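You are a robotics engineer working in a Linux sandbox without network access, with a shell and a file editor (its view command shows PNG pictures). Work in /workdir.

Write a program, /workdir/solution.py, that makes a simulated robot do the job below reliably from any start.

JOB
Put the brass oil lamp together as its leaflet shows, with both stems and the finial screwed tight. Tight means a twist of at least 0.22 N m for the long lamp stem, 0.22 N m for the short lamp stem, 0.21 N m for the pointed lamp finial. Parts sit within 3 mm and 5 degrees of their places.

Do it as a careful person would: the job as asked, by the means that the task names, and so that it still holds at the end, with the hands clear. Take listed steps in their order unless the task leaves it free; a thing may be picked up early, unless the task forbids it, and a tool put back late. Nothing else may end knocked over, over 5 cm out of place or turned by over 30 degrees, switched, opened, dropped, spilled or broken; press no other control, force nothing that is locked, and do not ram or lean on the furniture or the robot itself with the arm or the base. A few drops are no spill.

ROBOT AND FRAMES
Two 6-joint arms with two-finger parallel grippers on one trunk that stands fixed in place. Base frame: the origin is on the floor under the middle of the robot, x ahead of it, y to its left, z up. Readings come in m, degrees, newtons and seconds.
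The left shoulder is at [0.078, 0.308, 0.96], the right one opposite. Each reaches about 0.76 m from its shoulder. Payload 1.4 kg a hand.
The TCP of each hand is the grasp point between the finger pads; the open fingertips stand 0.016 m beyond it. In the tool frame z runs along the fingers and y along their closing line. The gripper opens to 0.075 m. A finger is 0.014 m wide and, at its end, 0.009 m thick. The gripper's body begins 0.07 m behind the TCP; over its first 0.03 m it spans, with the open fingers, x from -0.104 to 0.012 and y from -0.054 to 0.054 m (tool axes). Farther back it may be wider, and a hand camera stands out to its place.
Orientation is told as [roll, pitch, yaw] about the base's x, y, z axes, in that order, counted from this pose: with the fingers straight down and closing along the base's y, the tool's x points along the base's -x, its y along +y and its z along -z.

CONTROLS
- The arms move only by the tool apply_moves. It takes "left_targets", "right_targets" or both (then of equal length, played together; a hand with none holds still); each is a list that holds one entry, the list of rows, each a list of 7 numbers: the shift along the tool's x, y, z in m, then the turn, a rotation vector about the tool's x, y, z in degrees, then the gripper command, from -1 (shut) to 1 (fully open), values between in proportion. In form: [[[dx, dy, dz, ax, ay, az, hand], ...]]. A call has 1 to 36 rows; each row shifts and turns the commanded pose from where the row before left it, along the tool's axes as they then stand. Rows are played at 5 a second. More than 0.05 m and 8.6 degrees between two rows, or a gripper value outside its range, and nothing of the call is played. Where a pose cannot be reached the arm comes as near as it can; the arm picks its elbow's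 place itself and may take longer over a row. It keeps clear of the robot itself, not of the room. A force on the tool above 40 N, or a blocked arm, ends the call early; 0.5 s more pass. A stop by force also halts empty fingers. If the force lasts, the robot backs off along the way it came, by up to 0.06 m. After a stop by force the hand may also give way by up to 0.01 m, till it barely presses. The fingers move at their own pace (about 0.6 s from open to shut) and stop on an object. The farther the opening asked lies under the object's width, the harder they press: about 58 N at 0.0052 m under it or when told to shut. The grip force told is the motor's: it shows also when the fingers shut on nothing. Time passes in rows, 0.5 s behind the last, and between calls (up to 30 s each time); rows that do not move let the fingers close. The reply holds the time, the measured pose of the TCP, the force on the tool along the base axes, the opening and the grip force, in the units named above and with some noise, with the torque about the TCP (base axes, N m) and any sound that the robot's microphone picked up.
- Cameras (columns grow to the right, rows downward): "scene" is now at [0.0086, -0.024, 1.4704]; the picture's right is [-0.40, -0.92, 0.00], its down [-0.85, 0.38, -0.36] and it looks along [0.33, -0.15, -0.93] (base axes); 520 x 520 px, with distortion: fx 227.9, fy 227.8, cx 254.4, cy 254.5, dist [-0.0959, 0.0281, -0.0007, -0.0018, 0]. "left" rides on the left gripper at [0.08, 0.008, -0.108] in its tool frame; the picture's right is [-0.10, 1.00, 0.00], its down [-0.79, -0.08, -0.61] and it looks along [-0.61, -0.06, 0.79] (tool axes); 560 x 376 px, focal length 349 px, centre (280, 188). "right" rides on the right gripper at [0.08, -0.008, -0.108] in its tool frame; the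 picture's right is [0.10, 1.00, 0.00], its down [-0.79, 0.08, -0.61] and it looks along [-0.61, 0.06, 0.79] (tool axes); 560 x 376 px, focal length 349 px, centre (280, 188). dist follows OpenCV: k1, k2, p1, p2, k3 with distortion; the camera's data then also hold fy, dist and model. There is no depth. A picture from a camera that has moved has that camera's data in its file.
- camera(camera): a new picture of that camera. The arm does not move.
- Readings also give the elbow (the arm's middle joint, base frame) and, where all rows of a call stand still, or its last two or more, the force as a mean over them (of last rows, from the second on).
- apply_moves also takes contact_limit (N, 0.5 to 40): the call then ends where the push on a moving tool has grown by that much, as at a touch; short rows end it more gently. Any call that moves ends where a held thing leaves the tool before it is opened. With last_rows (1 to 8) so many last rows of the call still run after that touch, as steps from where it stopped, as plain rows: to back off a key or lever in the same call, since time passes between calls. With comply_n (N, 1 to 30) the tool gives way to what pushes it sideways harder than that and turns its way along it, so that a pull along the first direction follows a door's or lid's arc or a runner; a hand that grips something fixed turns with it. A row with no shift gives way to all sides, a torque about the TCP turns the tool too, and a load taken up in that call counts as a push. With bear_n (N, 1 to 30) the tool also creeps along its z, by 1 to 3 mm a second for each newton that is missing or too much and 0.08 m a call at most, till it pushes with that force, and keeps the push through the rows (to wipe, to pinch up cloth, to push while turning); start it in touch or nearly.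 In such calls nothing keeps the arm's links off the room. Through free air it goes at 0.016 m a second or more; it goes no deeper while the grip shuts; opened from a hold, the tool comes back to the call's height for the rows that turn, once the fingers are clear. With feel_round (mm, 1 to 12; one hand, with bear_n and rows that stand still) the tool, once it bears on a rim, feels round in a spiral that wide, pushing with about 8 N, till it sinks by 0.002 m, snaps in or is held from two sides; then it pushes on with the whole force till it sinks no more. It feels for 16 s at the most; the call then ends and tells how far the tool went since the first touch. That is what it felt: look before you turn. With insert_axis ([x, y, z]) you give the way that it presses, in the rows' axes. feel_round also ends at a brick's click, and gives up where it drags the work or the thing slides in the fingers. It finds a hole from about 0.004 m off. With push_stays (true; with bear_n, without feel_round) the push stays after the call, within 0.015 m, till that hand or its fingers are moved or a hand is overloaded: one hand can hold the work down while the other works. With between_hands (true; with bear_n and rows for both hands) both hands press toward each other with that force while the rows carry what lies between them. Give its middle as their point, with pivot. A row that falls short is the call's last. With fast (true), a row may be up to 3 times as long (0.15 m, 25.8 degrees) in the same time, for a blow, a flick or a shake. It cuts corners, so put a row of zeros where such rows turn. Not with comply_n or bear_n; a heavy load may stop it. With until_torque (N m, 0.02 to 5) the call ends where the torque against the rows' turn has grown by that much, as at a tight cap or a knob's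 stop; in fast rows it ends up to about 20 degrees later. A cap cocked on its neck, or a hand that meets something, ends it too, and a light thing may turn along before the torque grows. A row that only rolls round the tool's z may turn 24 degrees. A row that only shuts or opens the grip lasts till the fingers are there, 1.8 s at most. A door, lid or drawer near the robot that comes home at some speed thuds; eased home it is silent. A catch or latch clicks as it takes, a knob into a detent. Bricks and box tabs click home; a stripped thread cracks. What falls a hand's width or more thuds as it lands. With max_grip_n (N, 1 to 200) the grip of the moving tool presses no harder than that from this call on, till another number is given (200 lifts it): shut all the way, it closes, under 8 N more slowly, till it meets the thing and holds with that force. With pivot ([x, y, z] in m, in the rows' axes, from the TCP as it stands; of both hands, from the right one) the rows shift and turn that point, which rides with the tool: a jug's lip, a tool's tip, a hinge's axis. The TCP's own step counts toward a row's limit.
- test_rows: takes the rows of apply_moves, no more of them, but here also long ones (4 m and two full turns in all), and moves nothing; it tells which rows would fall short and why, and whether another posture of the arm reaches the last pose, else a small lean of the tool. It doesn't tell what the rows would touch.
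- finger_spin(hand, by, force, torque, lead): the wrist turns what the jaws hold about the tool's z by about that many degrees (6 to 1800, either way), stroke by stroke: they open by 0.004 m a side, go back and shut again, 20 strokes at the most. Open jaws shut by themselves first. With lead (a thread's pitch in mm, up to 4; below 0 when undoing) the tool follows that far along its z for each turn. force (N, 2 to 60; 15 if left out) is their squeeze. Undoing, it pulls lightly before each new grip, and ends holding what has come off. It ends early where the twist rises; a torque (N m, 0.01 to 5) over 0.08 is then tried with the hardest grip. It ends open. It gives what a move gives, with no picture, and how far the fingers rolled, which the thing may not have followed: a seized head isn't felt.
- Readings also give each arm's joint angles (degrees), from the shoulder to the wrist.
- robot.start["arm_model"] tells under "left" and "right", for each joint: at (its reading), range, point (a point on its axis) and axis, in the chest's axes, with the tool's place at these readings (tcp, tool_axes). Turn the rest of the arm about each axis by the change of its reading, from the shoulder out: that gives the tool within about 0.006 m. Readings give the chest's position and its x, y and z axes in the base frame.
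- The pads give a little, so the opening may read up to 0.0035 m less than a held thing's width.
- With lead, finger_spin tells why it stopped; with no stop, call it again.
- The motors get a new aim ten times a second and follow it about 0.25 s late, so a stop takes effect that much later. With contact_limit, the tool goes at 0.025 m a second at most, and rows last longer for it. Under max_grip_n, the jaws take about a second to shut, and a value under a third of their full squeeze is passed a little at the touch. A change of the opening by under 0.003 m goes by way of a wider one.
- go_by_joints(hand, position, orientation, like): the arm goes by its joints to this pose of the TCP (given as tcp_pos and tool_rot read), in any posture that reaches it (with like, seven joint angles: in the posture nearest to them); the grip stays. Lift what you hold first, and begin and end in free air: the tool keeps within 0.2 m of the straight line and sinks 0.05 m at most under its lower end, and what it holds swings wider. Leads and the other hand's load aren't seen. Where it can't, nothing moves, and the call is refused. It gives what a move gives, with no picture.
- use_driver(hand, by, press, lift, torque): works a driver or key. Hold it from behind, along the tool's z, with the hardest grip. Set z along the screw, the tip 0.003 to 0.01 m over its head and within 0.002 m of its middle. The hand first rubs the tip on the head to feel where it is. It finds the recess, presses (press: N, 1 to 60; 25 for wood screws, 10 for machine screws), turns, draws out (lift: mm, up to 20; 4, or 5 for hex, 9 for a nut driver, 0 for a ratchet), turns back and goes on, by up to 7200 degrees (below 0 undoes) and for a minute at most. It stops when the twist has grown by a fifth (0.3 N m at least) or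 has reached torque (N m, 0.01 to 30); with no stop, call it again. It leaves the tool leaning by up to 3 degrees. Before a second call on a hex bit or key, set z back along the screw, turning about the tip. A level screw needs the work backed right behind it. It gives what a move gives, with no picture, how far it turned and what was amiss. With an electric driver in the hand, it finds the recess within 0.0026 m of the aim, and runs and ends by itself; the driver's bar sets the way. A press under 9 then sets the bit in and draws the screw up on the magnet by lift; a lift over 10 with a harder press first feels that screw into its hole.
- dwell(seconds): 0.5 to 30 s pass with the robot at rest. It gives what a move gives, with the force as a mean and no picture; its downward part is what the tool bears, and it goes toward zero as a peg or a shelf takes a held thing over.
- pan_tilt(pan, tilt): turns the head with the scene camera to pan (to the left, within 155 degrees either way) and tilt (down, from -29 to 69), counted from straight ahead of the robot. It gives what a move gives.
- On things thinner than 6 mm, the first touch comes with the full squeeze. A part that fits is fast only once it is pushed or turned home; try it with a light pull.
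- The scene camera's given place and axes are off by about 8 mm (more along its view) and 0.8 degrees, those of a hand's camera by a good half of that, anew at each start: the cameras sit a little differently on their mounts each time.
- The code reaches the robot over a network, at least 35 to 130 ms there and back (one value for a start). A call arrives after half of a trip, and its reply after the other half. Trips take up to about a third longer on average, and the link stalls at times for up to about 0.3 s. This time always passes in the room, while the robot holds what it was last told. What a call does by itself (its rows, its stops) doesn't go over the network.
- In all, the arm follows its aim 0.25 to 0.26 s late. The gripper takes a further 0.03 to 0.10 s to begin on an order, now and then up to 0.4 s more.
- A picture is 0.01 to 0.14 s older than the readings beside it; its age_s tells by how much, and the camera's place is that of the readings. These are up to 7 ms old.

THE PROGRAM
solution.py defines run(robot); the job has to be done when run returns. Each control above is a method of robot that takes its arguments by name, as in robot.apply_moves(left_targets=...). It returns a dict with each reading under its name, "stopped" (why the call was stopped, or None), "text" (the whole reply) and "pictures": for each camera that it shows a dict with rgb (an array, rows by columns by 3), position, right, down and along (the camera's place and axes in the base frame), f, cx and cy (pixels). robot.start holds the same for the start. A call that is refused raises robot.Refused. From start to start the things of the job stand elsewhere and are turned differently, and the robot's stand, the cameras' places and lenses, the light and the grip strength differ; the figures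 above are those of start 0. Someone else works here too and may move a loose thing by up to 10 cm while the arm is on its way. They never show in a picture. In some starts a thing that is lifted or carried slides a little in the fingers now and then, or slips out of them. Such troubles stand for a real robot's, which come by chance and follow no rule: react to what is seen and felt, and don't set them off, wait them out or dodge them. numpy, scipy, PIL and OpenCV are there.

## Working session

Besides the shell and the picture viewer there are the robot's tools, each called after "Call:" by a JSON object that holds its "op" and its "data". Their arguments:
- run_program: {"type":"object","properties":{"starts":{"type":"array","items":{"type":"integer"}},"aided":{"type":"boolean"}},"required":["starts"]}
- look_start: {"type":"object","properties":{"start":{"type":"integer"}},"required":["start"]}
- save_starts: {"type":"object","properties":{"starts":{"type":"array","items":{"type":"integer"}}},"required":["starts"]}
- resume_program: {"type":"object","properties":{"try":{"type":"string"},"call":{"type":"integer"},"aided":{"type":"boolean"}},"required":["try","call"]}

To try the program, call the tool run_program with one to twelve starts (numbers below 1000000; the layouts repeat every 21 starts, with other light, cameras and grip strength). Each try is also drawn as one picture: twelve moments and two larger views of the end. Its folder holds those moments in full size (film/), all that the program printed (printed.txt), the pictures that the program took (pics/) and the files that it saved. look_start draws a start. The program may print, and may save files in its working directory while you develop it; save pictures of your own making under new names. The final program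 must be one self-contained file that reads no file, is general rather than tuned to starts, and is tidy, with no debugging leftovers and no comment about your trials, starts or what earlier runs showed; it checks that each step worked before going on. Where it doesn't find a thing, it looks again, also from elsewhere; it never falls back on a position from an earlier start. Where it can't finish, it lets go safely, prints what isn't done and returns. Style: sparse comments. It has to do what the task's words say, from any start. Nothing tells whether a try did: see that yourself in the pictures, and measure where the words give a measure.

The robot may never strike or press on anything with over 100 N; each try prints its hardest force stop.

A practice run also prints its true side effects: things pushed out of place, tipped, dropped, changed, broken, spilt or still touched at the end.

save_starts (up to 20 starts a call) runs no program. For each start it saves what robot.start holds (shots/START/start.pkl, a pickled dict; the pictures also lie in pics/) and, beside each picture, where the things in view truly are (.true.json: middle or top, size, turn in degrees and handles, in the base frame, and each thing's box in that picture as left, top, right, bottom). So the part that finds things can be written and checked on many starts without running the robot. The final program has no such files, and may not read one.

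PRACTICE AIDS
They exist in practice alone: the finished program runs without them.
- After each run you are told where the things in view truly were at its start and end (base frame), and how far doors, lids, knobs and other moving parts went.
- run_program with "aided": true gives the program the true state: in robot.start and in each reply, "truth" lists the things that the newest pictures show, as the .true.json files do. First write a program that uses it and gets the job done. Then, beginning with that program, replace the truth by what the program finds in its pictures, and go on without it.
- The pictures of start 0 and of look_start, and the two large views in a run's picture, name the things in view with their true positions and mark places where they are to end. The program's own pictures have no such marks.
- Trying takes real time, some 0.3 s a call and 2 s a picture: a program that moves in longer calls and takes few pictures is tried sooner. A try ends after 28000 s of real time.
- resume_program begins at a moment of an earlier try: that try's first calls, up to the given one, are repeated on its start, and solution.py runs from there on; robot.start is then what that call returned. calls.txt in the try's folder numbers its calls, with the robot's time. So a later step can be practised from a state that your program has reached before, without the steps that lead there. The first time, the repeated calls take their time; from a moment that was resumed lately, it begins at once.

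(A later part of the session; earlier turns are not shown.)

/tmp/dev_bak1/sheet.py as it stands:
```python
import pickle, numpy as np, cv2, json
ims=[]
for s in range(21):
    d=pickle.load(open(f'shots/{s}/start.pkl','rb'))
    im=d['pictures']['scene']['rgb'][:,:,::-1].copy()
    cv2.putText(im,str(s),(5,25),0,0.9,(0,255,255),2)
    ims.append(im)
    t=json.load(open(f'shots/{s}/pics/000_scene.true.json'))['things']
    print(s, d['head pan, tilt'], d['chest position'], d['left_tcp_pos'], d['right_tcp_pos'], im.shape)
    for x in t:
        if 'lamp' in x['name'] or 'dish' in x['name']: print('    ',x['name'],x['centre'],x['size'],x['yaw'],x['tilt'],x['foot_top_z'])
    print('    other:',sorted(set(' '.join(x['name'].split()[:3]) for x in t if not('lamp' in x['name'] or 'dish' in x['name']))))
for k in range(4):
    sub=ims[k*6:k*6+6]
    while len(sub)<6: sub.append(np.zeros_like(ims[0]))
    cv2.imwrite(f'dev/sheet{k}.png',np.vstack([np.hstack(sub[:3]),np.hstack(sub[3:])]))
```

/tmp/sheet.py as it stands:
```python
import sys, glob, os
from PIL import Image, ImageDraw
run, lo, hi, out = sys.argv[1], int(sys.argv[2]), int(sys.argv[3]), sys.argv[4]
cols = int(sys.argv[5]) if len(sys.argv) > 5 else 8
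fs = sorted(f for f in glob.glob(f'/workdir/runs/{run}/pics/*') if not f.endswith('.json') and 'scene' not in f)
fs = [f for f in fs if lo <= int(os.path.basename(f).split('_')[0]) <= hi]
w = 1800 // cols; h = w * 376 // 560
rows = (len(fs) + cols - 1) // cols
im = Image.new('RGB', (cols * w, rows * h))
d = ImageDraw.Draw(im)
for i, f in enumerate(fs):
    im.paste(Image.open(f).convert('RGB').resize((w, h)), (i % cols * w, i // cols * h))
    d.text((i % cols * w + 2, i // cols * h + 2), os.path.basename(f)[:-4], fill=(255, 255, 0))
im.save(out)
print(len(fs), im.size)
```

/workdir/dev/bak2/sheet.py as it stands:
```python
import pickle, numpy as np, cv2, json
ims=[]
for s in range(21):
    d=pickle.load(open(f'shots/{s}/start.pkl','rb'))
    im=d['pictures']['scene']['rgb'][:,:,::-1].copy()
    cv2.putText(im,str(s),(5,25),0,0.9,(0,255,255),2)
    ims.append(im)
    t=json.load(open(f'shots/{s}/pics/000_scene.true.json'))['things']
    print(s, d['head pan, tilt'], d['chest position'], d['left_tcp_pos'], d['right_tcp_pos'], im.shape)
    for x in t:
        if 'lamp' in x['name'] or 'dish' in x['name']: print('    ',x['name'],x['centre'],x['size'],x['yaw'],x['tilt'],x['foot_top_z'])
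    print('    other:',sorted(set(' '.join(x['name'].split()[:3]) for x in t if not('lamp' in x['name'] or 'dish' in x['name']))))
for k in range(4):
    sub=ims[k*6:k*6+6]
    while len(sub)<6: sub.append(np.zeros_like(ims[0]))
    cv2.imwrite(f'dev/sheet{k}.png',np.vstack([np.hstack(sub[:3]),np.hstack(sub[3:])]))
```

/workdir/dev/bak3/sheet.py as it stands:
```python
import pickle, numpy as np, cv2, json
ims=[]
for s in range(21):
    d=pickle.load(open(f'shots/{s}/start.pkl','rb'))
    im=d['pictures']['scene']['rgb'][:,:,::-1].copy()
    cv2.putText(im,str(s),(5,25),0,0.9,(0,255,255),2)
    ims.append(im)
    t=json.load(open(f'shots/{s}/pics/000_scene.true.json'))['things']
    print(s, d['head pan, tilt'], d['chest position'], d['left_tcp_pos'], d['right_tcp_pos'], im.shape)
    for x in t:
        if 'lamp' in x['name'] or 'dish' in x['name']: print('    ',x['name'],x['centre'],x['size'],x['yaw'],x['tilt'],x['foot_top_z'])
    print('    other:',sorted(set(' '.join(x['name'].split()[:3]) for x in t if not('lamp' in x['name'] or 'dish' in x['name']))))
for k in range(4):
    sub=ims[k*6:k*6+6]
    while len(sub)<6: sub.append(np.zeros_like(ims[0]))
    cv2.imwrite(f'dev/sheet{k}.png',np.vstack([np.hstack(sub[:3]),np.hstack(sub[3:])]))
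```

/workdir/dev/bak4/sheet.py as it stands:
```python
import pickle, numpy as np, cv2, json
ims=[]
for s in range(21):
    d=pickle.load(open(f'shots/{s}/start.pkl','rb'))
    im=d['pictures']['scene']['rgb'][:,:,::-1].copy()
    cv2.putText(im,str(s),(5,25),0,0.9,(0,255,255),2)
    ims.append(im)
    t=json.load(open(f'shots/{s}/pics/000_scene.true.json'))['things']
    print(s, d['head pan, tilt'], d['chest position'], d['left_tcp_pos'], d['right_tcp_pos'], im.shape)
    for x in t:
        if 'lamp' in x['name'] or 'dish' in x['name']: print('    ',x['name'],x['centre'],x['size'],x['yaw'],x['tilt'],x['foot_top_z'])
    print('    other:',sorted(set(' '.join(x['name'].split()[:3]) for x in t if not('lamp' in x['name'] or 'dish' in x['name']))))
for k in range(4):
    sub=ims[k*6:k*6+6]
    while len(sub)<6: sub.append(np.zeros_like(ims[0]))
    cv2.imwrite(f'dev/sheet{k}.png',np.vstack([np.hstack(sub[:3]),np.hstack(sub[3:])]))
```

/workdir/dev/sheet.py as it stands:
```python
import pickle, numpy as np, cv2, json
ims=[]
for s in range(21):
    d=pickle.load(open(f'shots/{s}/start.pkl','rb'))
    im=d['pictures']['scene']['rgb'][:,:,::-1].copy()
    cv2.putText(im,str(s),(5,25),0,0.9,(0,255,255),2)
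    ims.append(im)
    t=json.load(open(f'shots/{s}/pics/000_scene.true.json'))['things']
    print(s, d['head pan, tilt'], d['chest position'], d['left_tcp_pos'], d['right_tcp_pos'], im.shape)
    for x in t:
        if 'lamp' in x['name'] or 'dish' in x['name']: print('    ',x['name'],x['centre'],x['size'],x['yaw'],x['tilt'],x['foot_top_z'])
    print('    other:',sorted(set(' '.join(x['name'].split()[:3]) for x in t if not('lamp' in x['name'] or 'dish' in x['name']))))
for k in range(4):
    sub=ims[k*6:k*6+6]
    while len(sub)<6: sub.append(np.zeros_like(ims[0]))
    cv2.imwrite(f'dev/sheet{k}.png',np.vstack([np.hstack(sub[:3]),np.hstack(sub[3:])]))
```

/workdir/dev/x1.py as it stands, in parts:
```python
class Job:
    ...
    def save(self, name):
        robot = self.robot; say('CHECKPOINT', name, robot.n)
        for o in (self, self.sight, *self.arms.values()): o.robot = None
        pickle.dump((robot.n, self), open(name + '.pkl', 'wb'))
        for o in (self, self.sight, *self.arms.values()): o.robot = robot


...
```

View /tmp/s138.png

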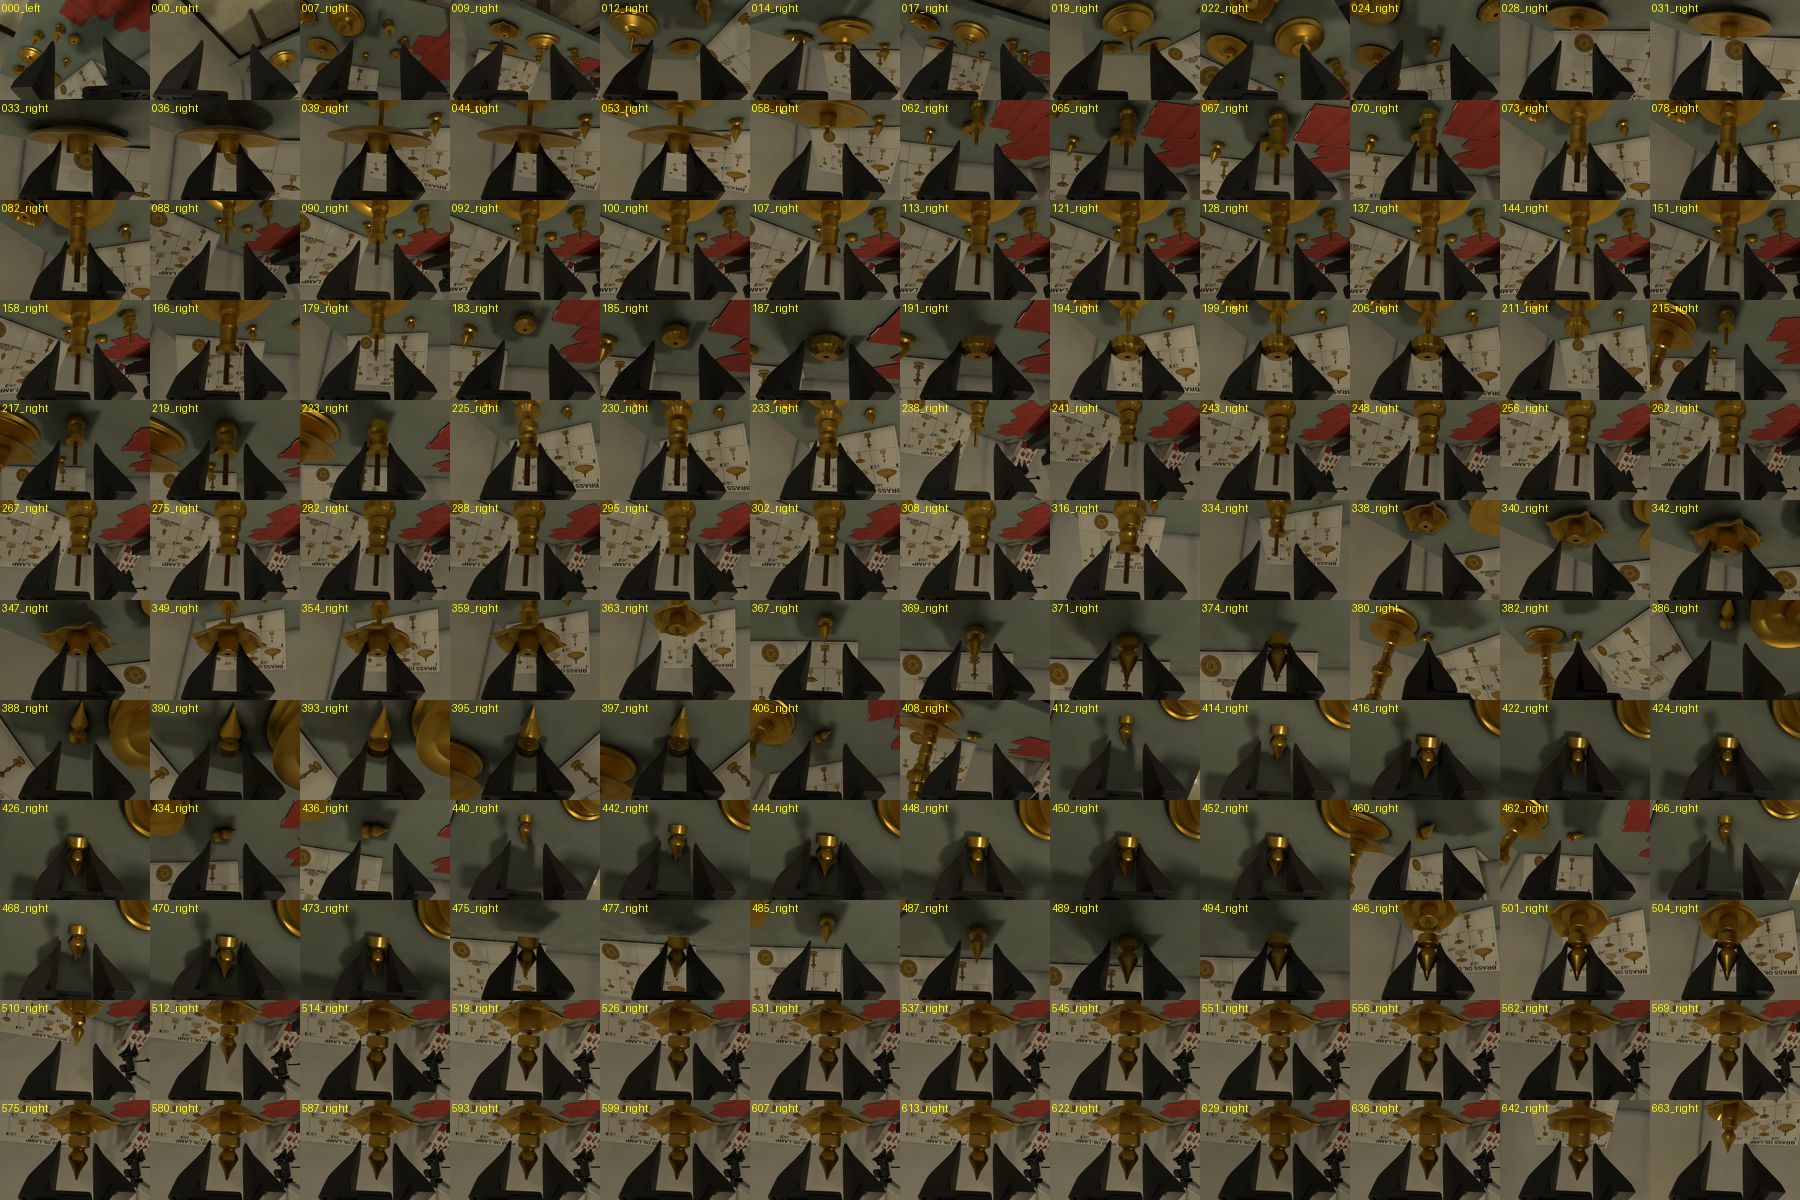

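View /tmp/s137.png

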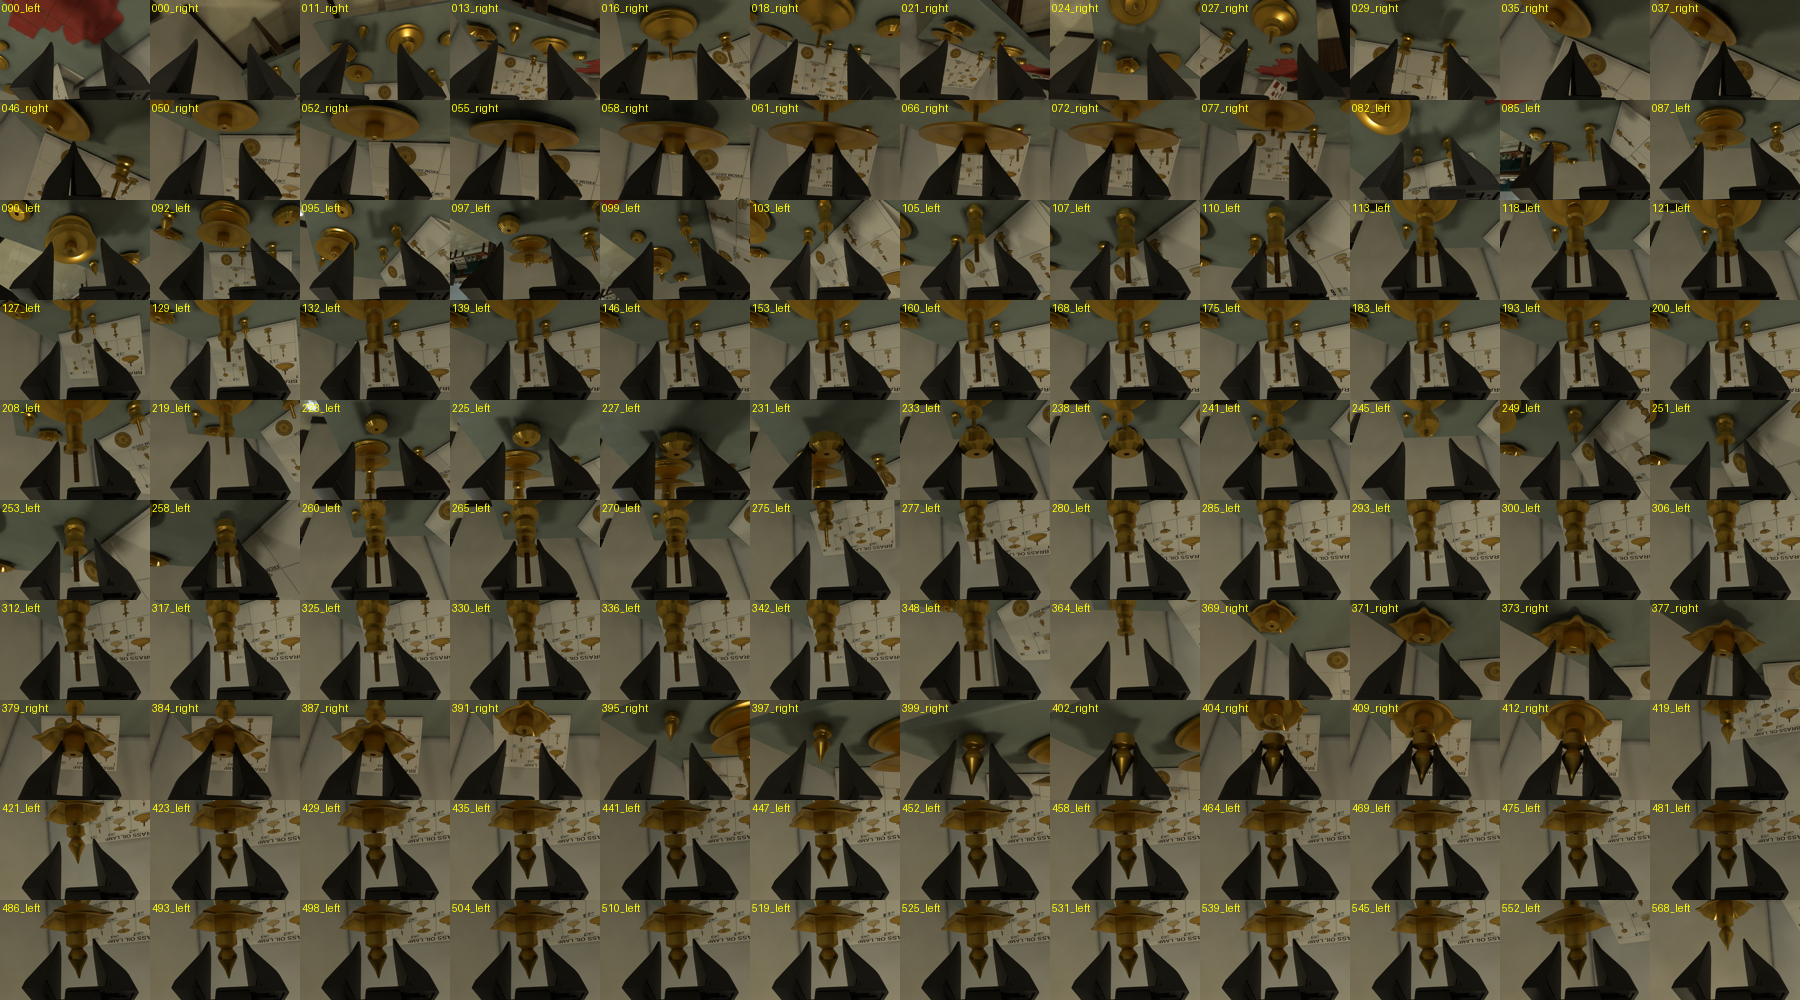

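View /tmp/s135.png

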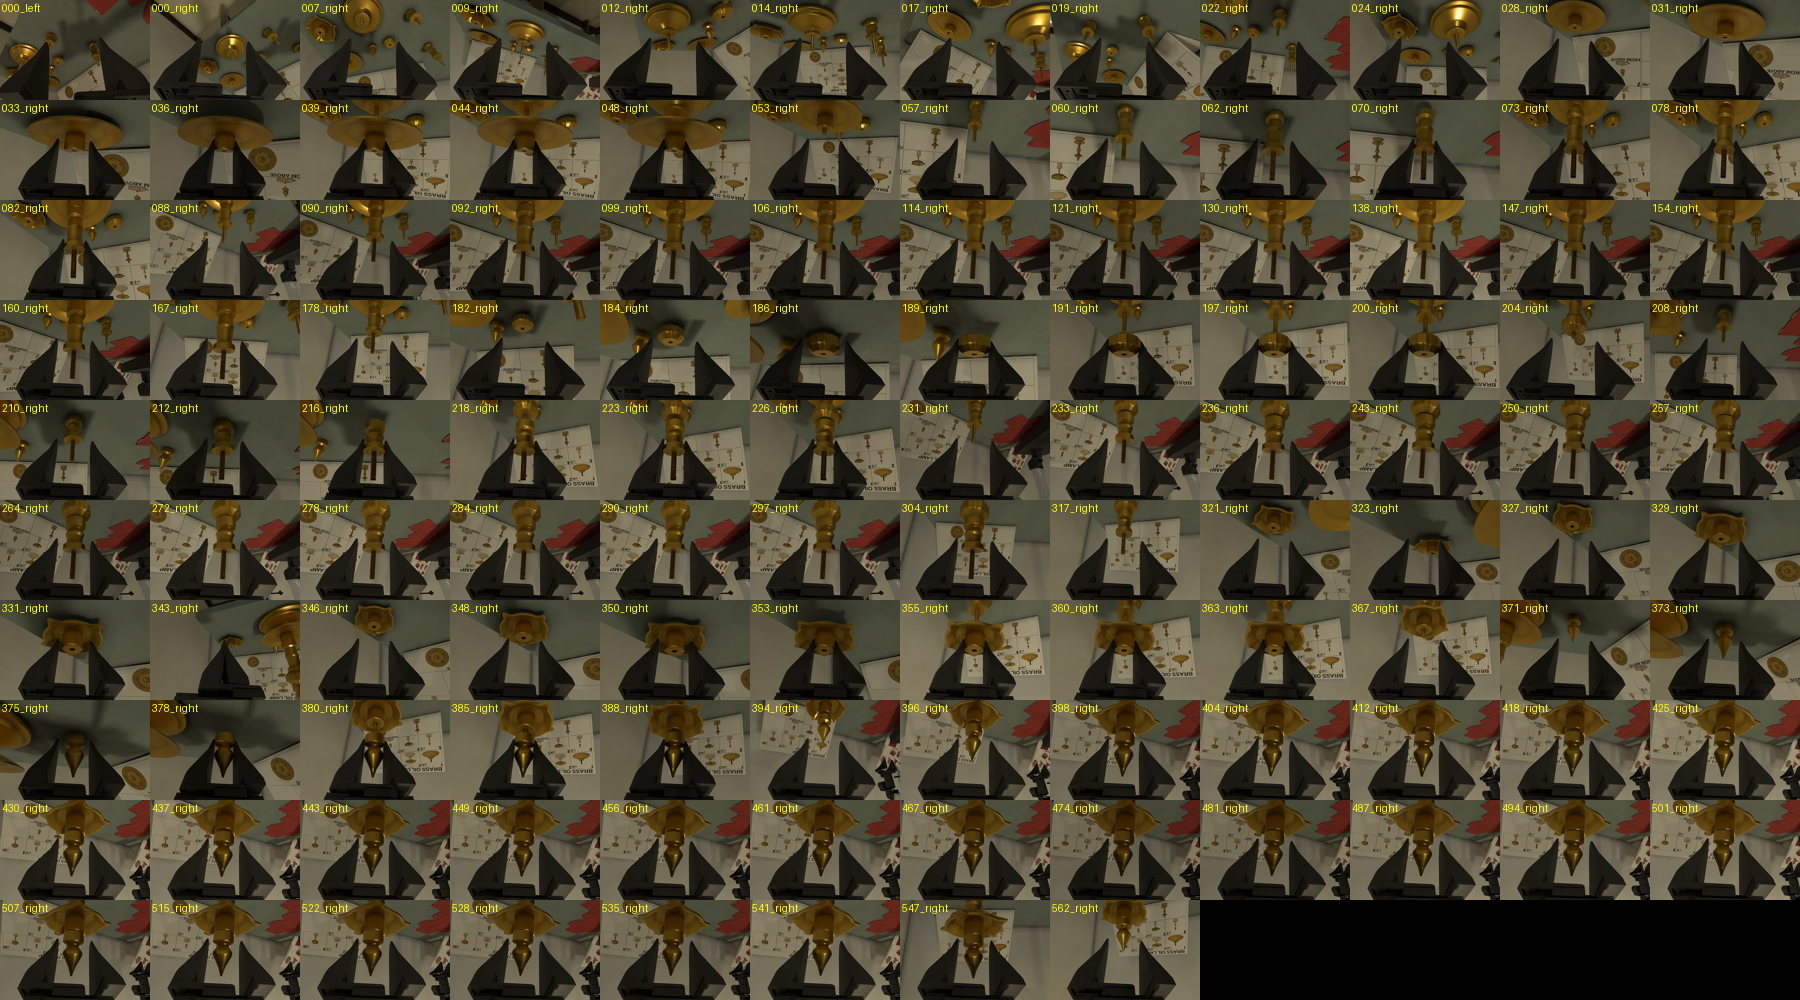

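View /tmp/s134.png

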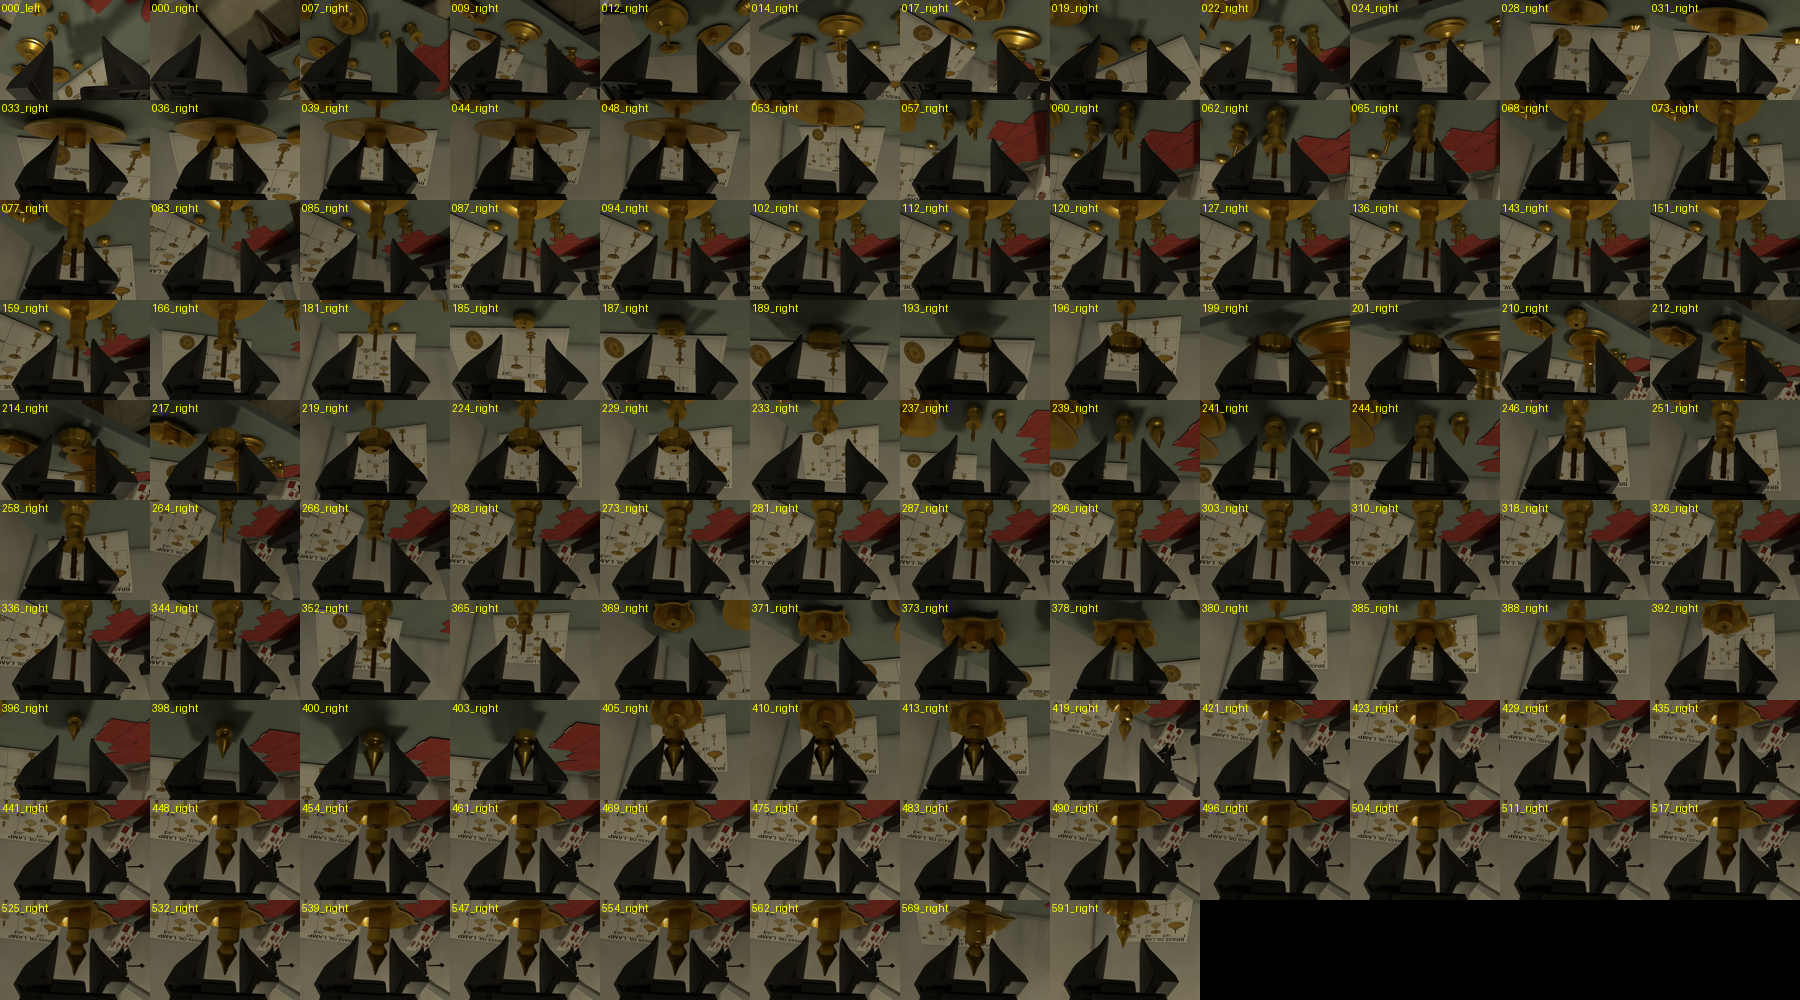

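View /tmp/s140.png

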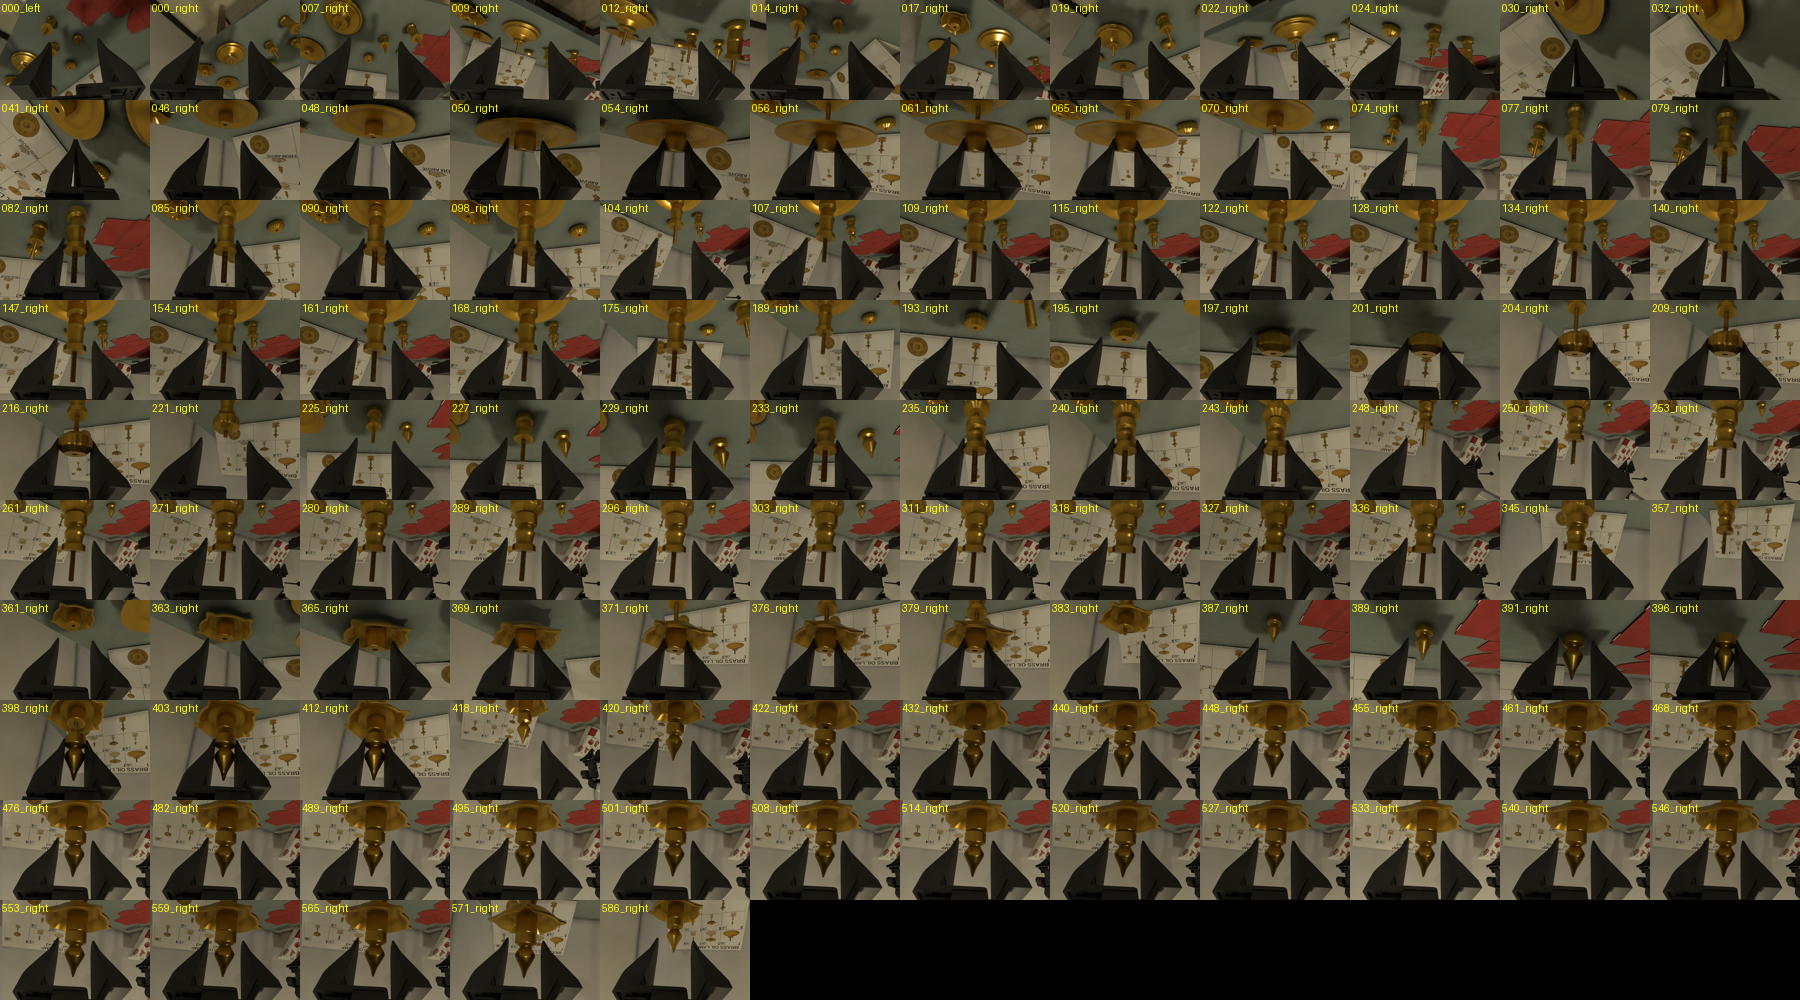

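View /tmp/s131.png

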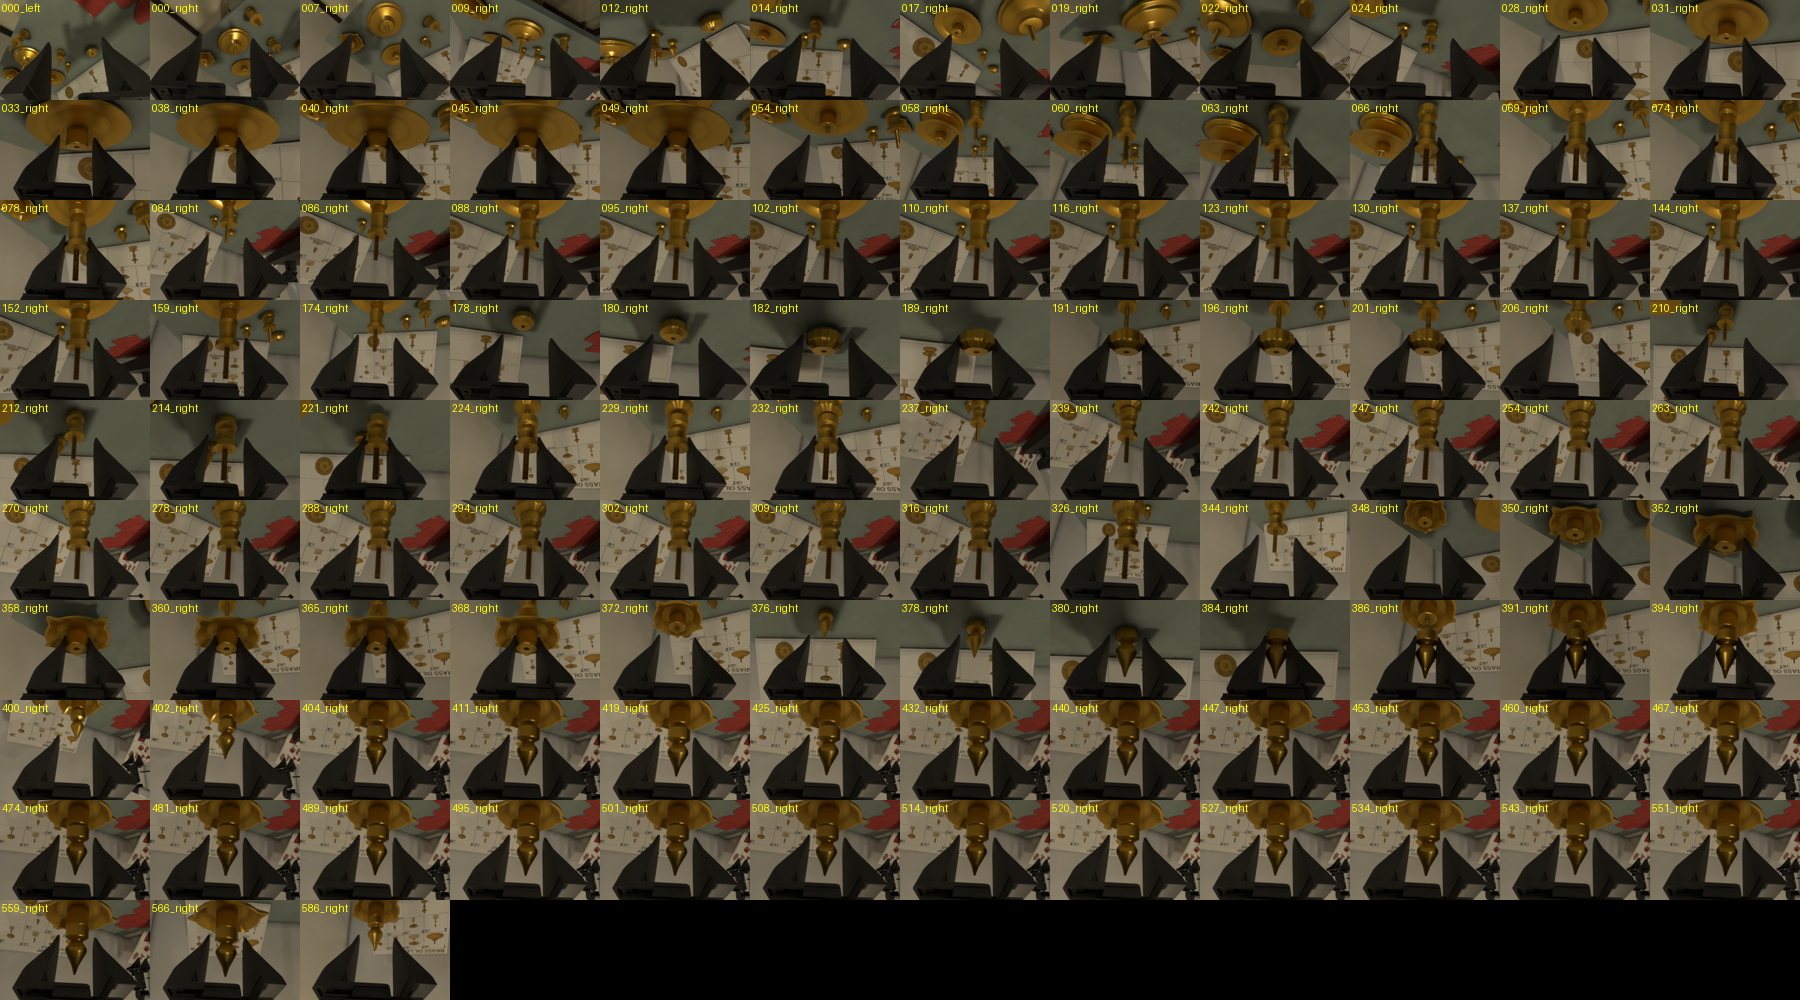

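```bash
cd /workdir && python3 /tmp/sheet.py 040_start135 321 355 /tmp/c135.png 4; python3 /tmp/sheet.py 040_start134 187 219 /tmp/c134.png 4; sed -n 288,325p runs/040_start135/calls.txt; for s in 132 133 136 139; do python3 /tmp/sheet.py 040_start$s 0 9999 /tmp/s$s.png 16; done; python3 -c "
from PIL import Image
ims=[Image.open(f'/tmp/s{s}.png') for s in (132,133,136,139)]
for k in (0,1):
    a,b=ims[2*k:2*k+2]
    o=Image.new('RGB',(a.width,a.height+b.height+10)); o.paste(a,(0,0)); o.paste(b,(0,a.height+10)); o.save(f'/tmp/r{k}.png')
"
```

```text
11 (1800, 906)
11 (1800, 906)
288 475.7 s camera
289 477.1 s apply_moves
290 477.2 s camera
291 478.9 s apply_moves
292 478.9 s camera
293 480.2 s apply_moves
294 481.4 s apply_moves
295 482.6 s apply_moves
296 483.9 s apply_moves
297 484.8 s apply_moves
298 486.9 s apply_moves
299 488.7 s apply_moves
300 488.8 s camera
301 493.8 s apply_moves
302 493.9 s camera
303 497.4 s apply_moves
304 497.4 s camera
305 500.2 s apply_moves
306 501.5 s apply_moves
307 501.6 s camera
308 503.0 s apply_moves
309 503.1 s camera
310 505.0 s apply_moves
311 505.1 s camera
312 506.4 s apply_moves
313 507.5 s apply_moves
314 507.6 s camera
315 511.4 s apply_moves
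316 511.4 s camera
317 511.6 s camera
318 512.8 s apply_moves
319 514.0 s apply_moves
320 515.6 s apply_moves
321 515.6 s camera
322 517.1 s apply_moves
323 518.5 s apply_moves
324 518.6 s camera
325 521.9 s apply_moves
109 (1792, 525)
109 (1792, 525)
109 (1792, 525)
109 (1792, 525)
```

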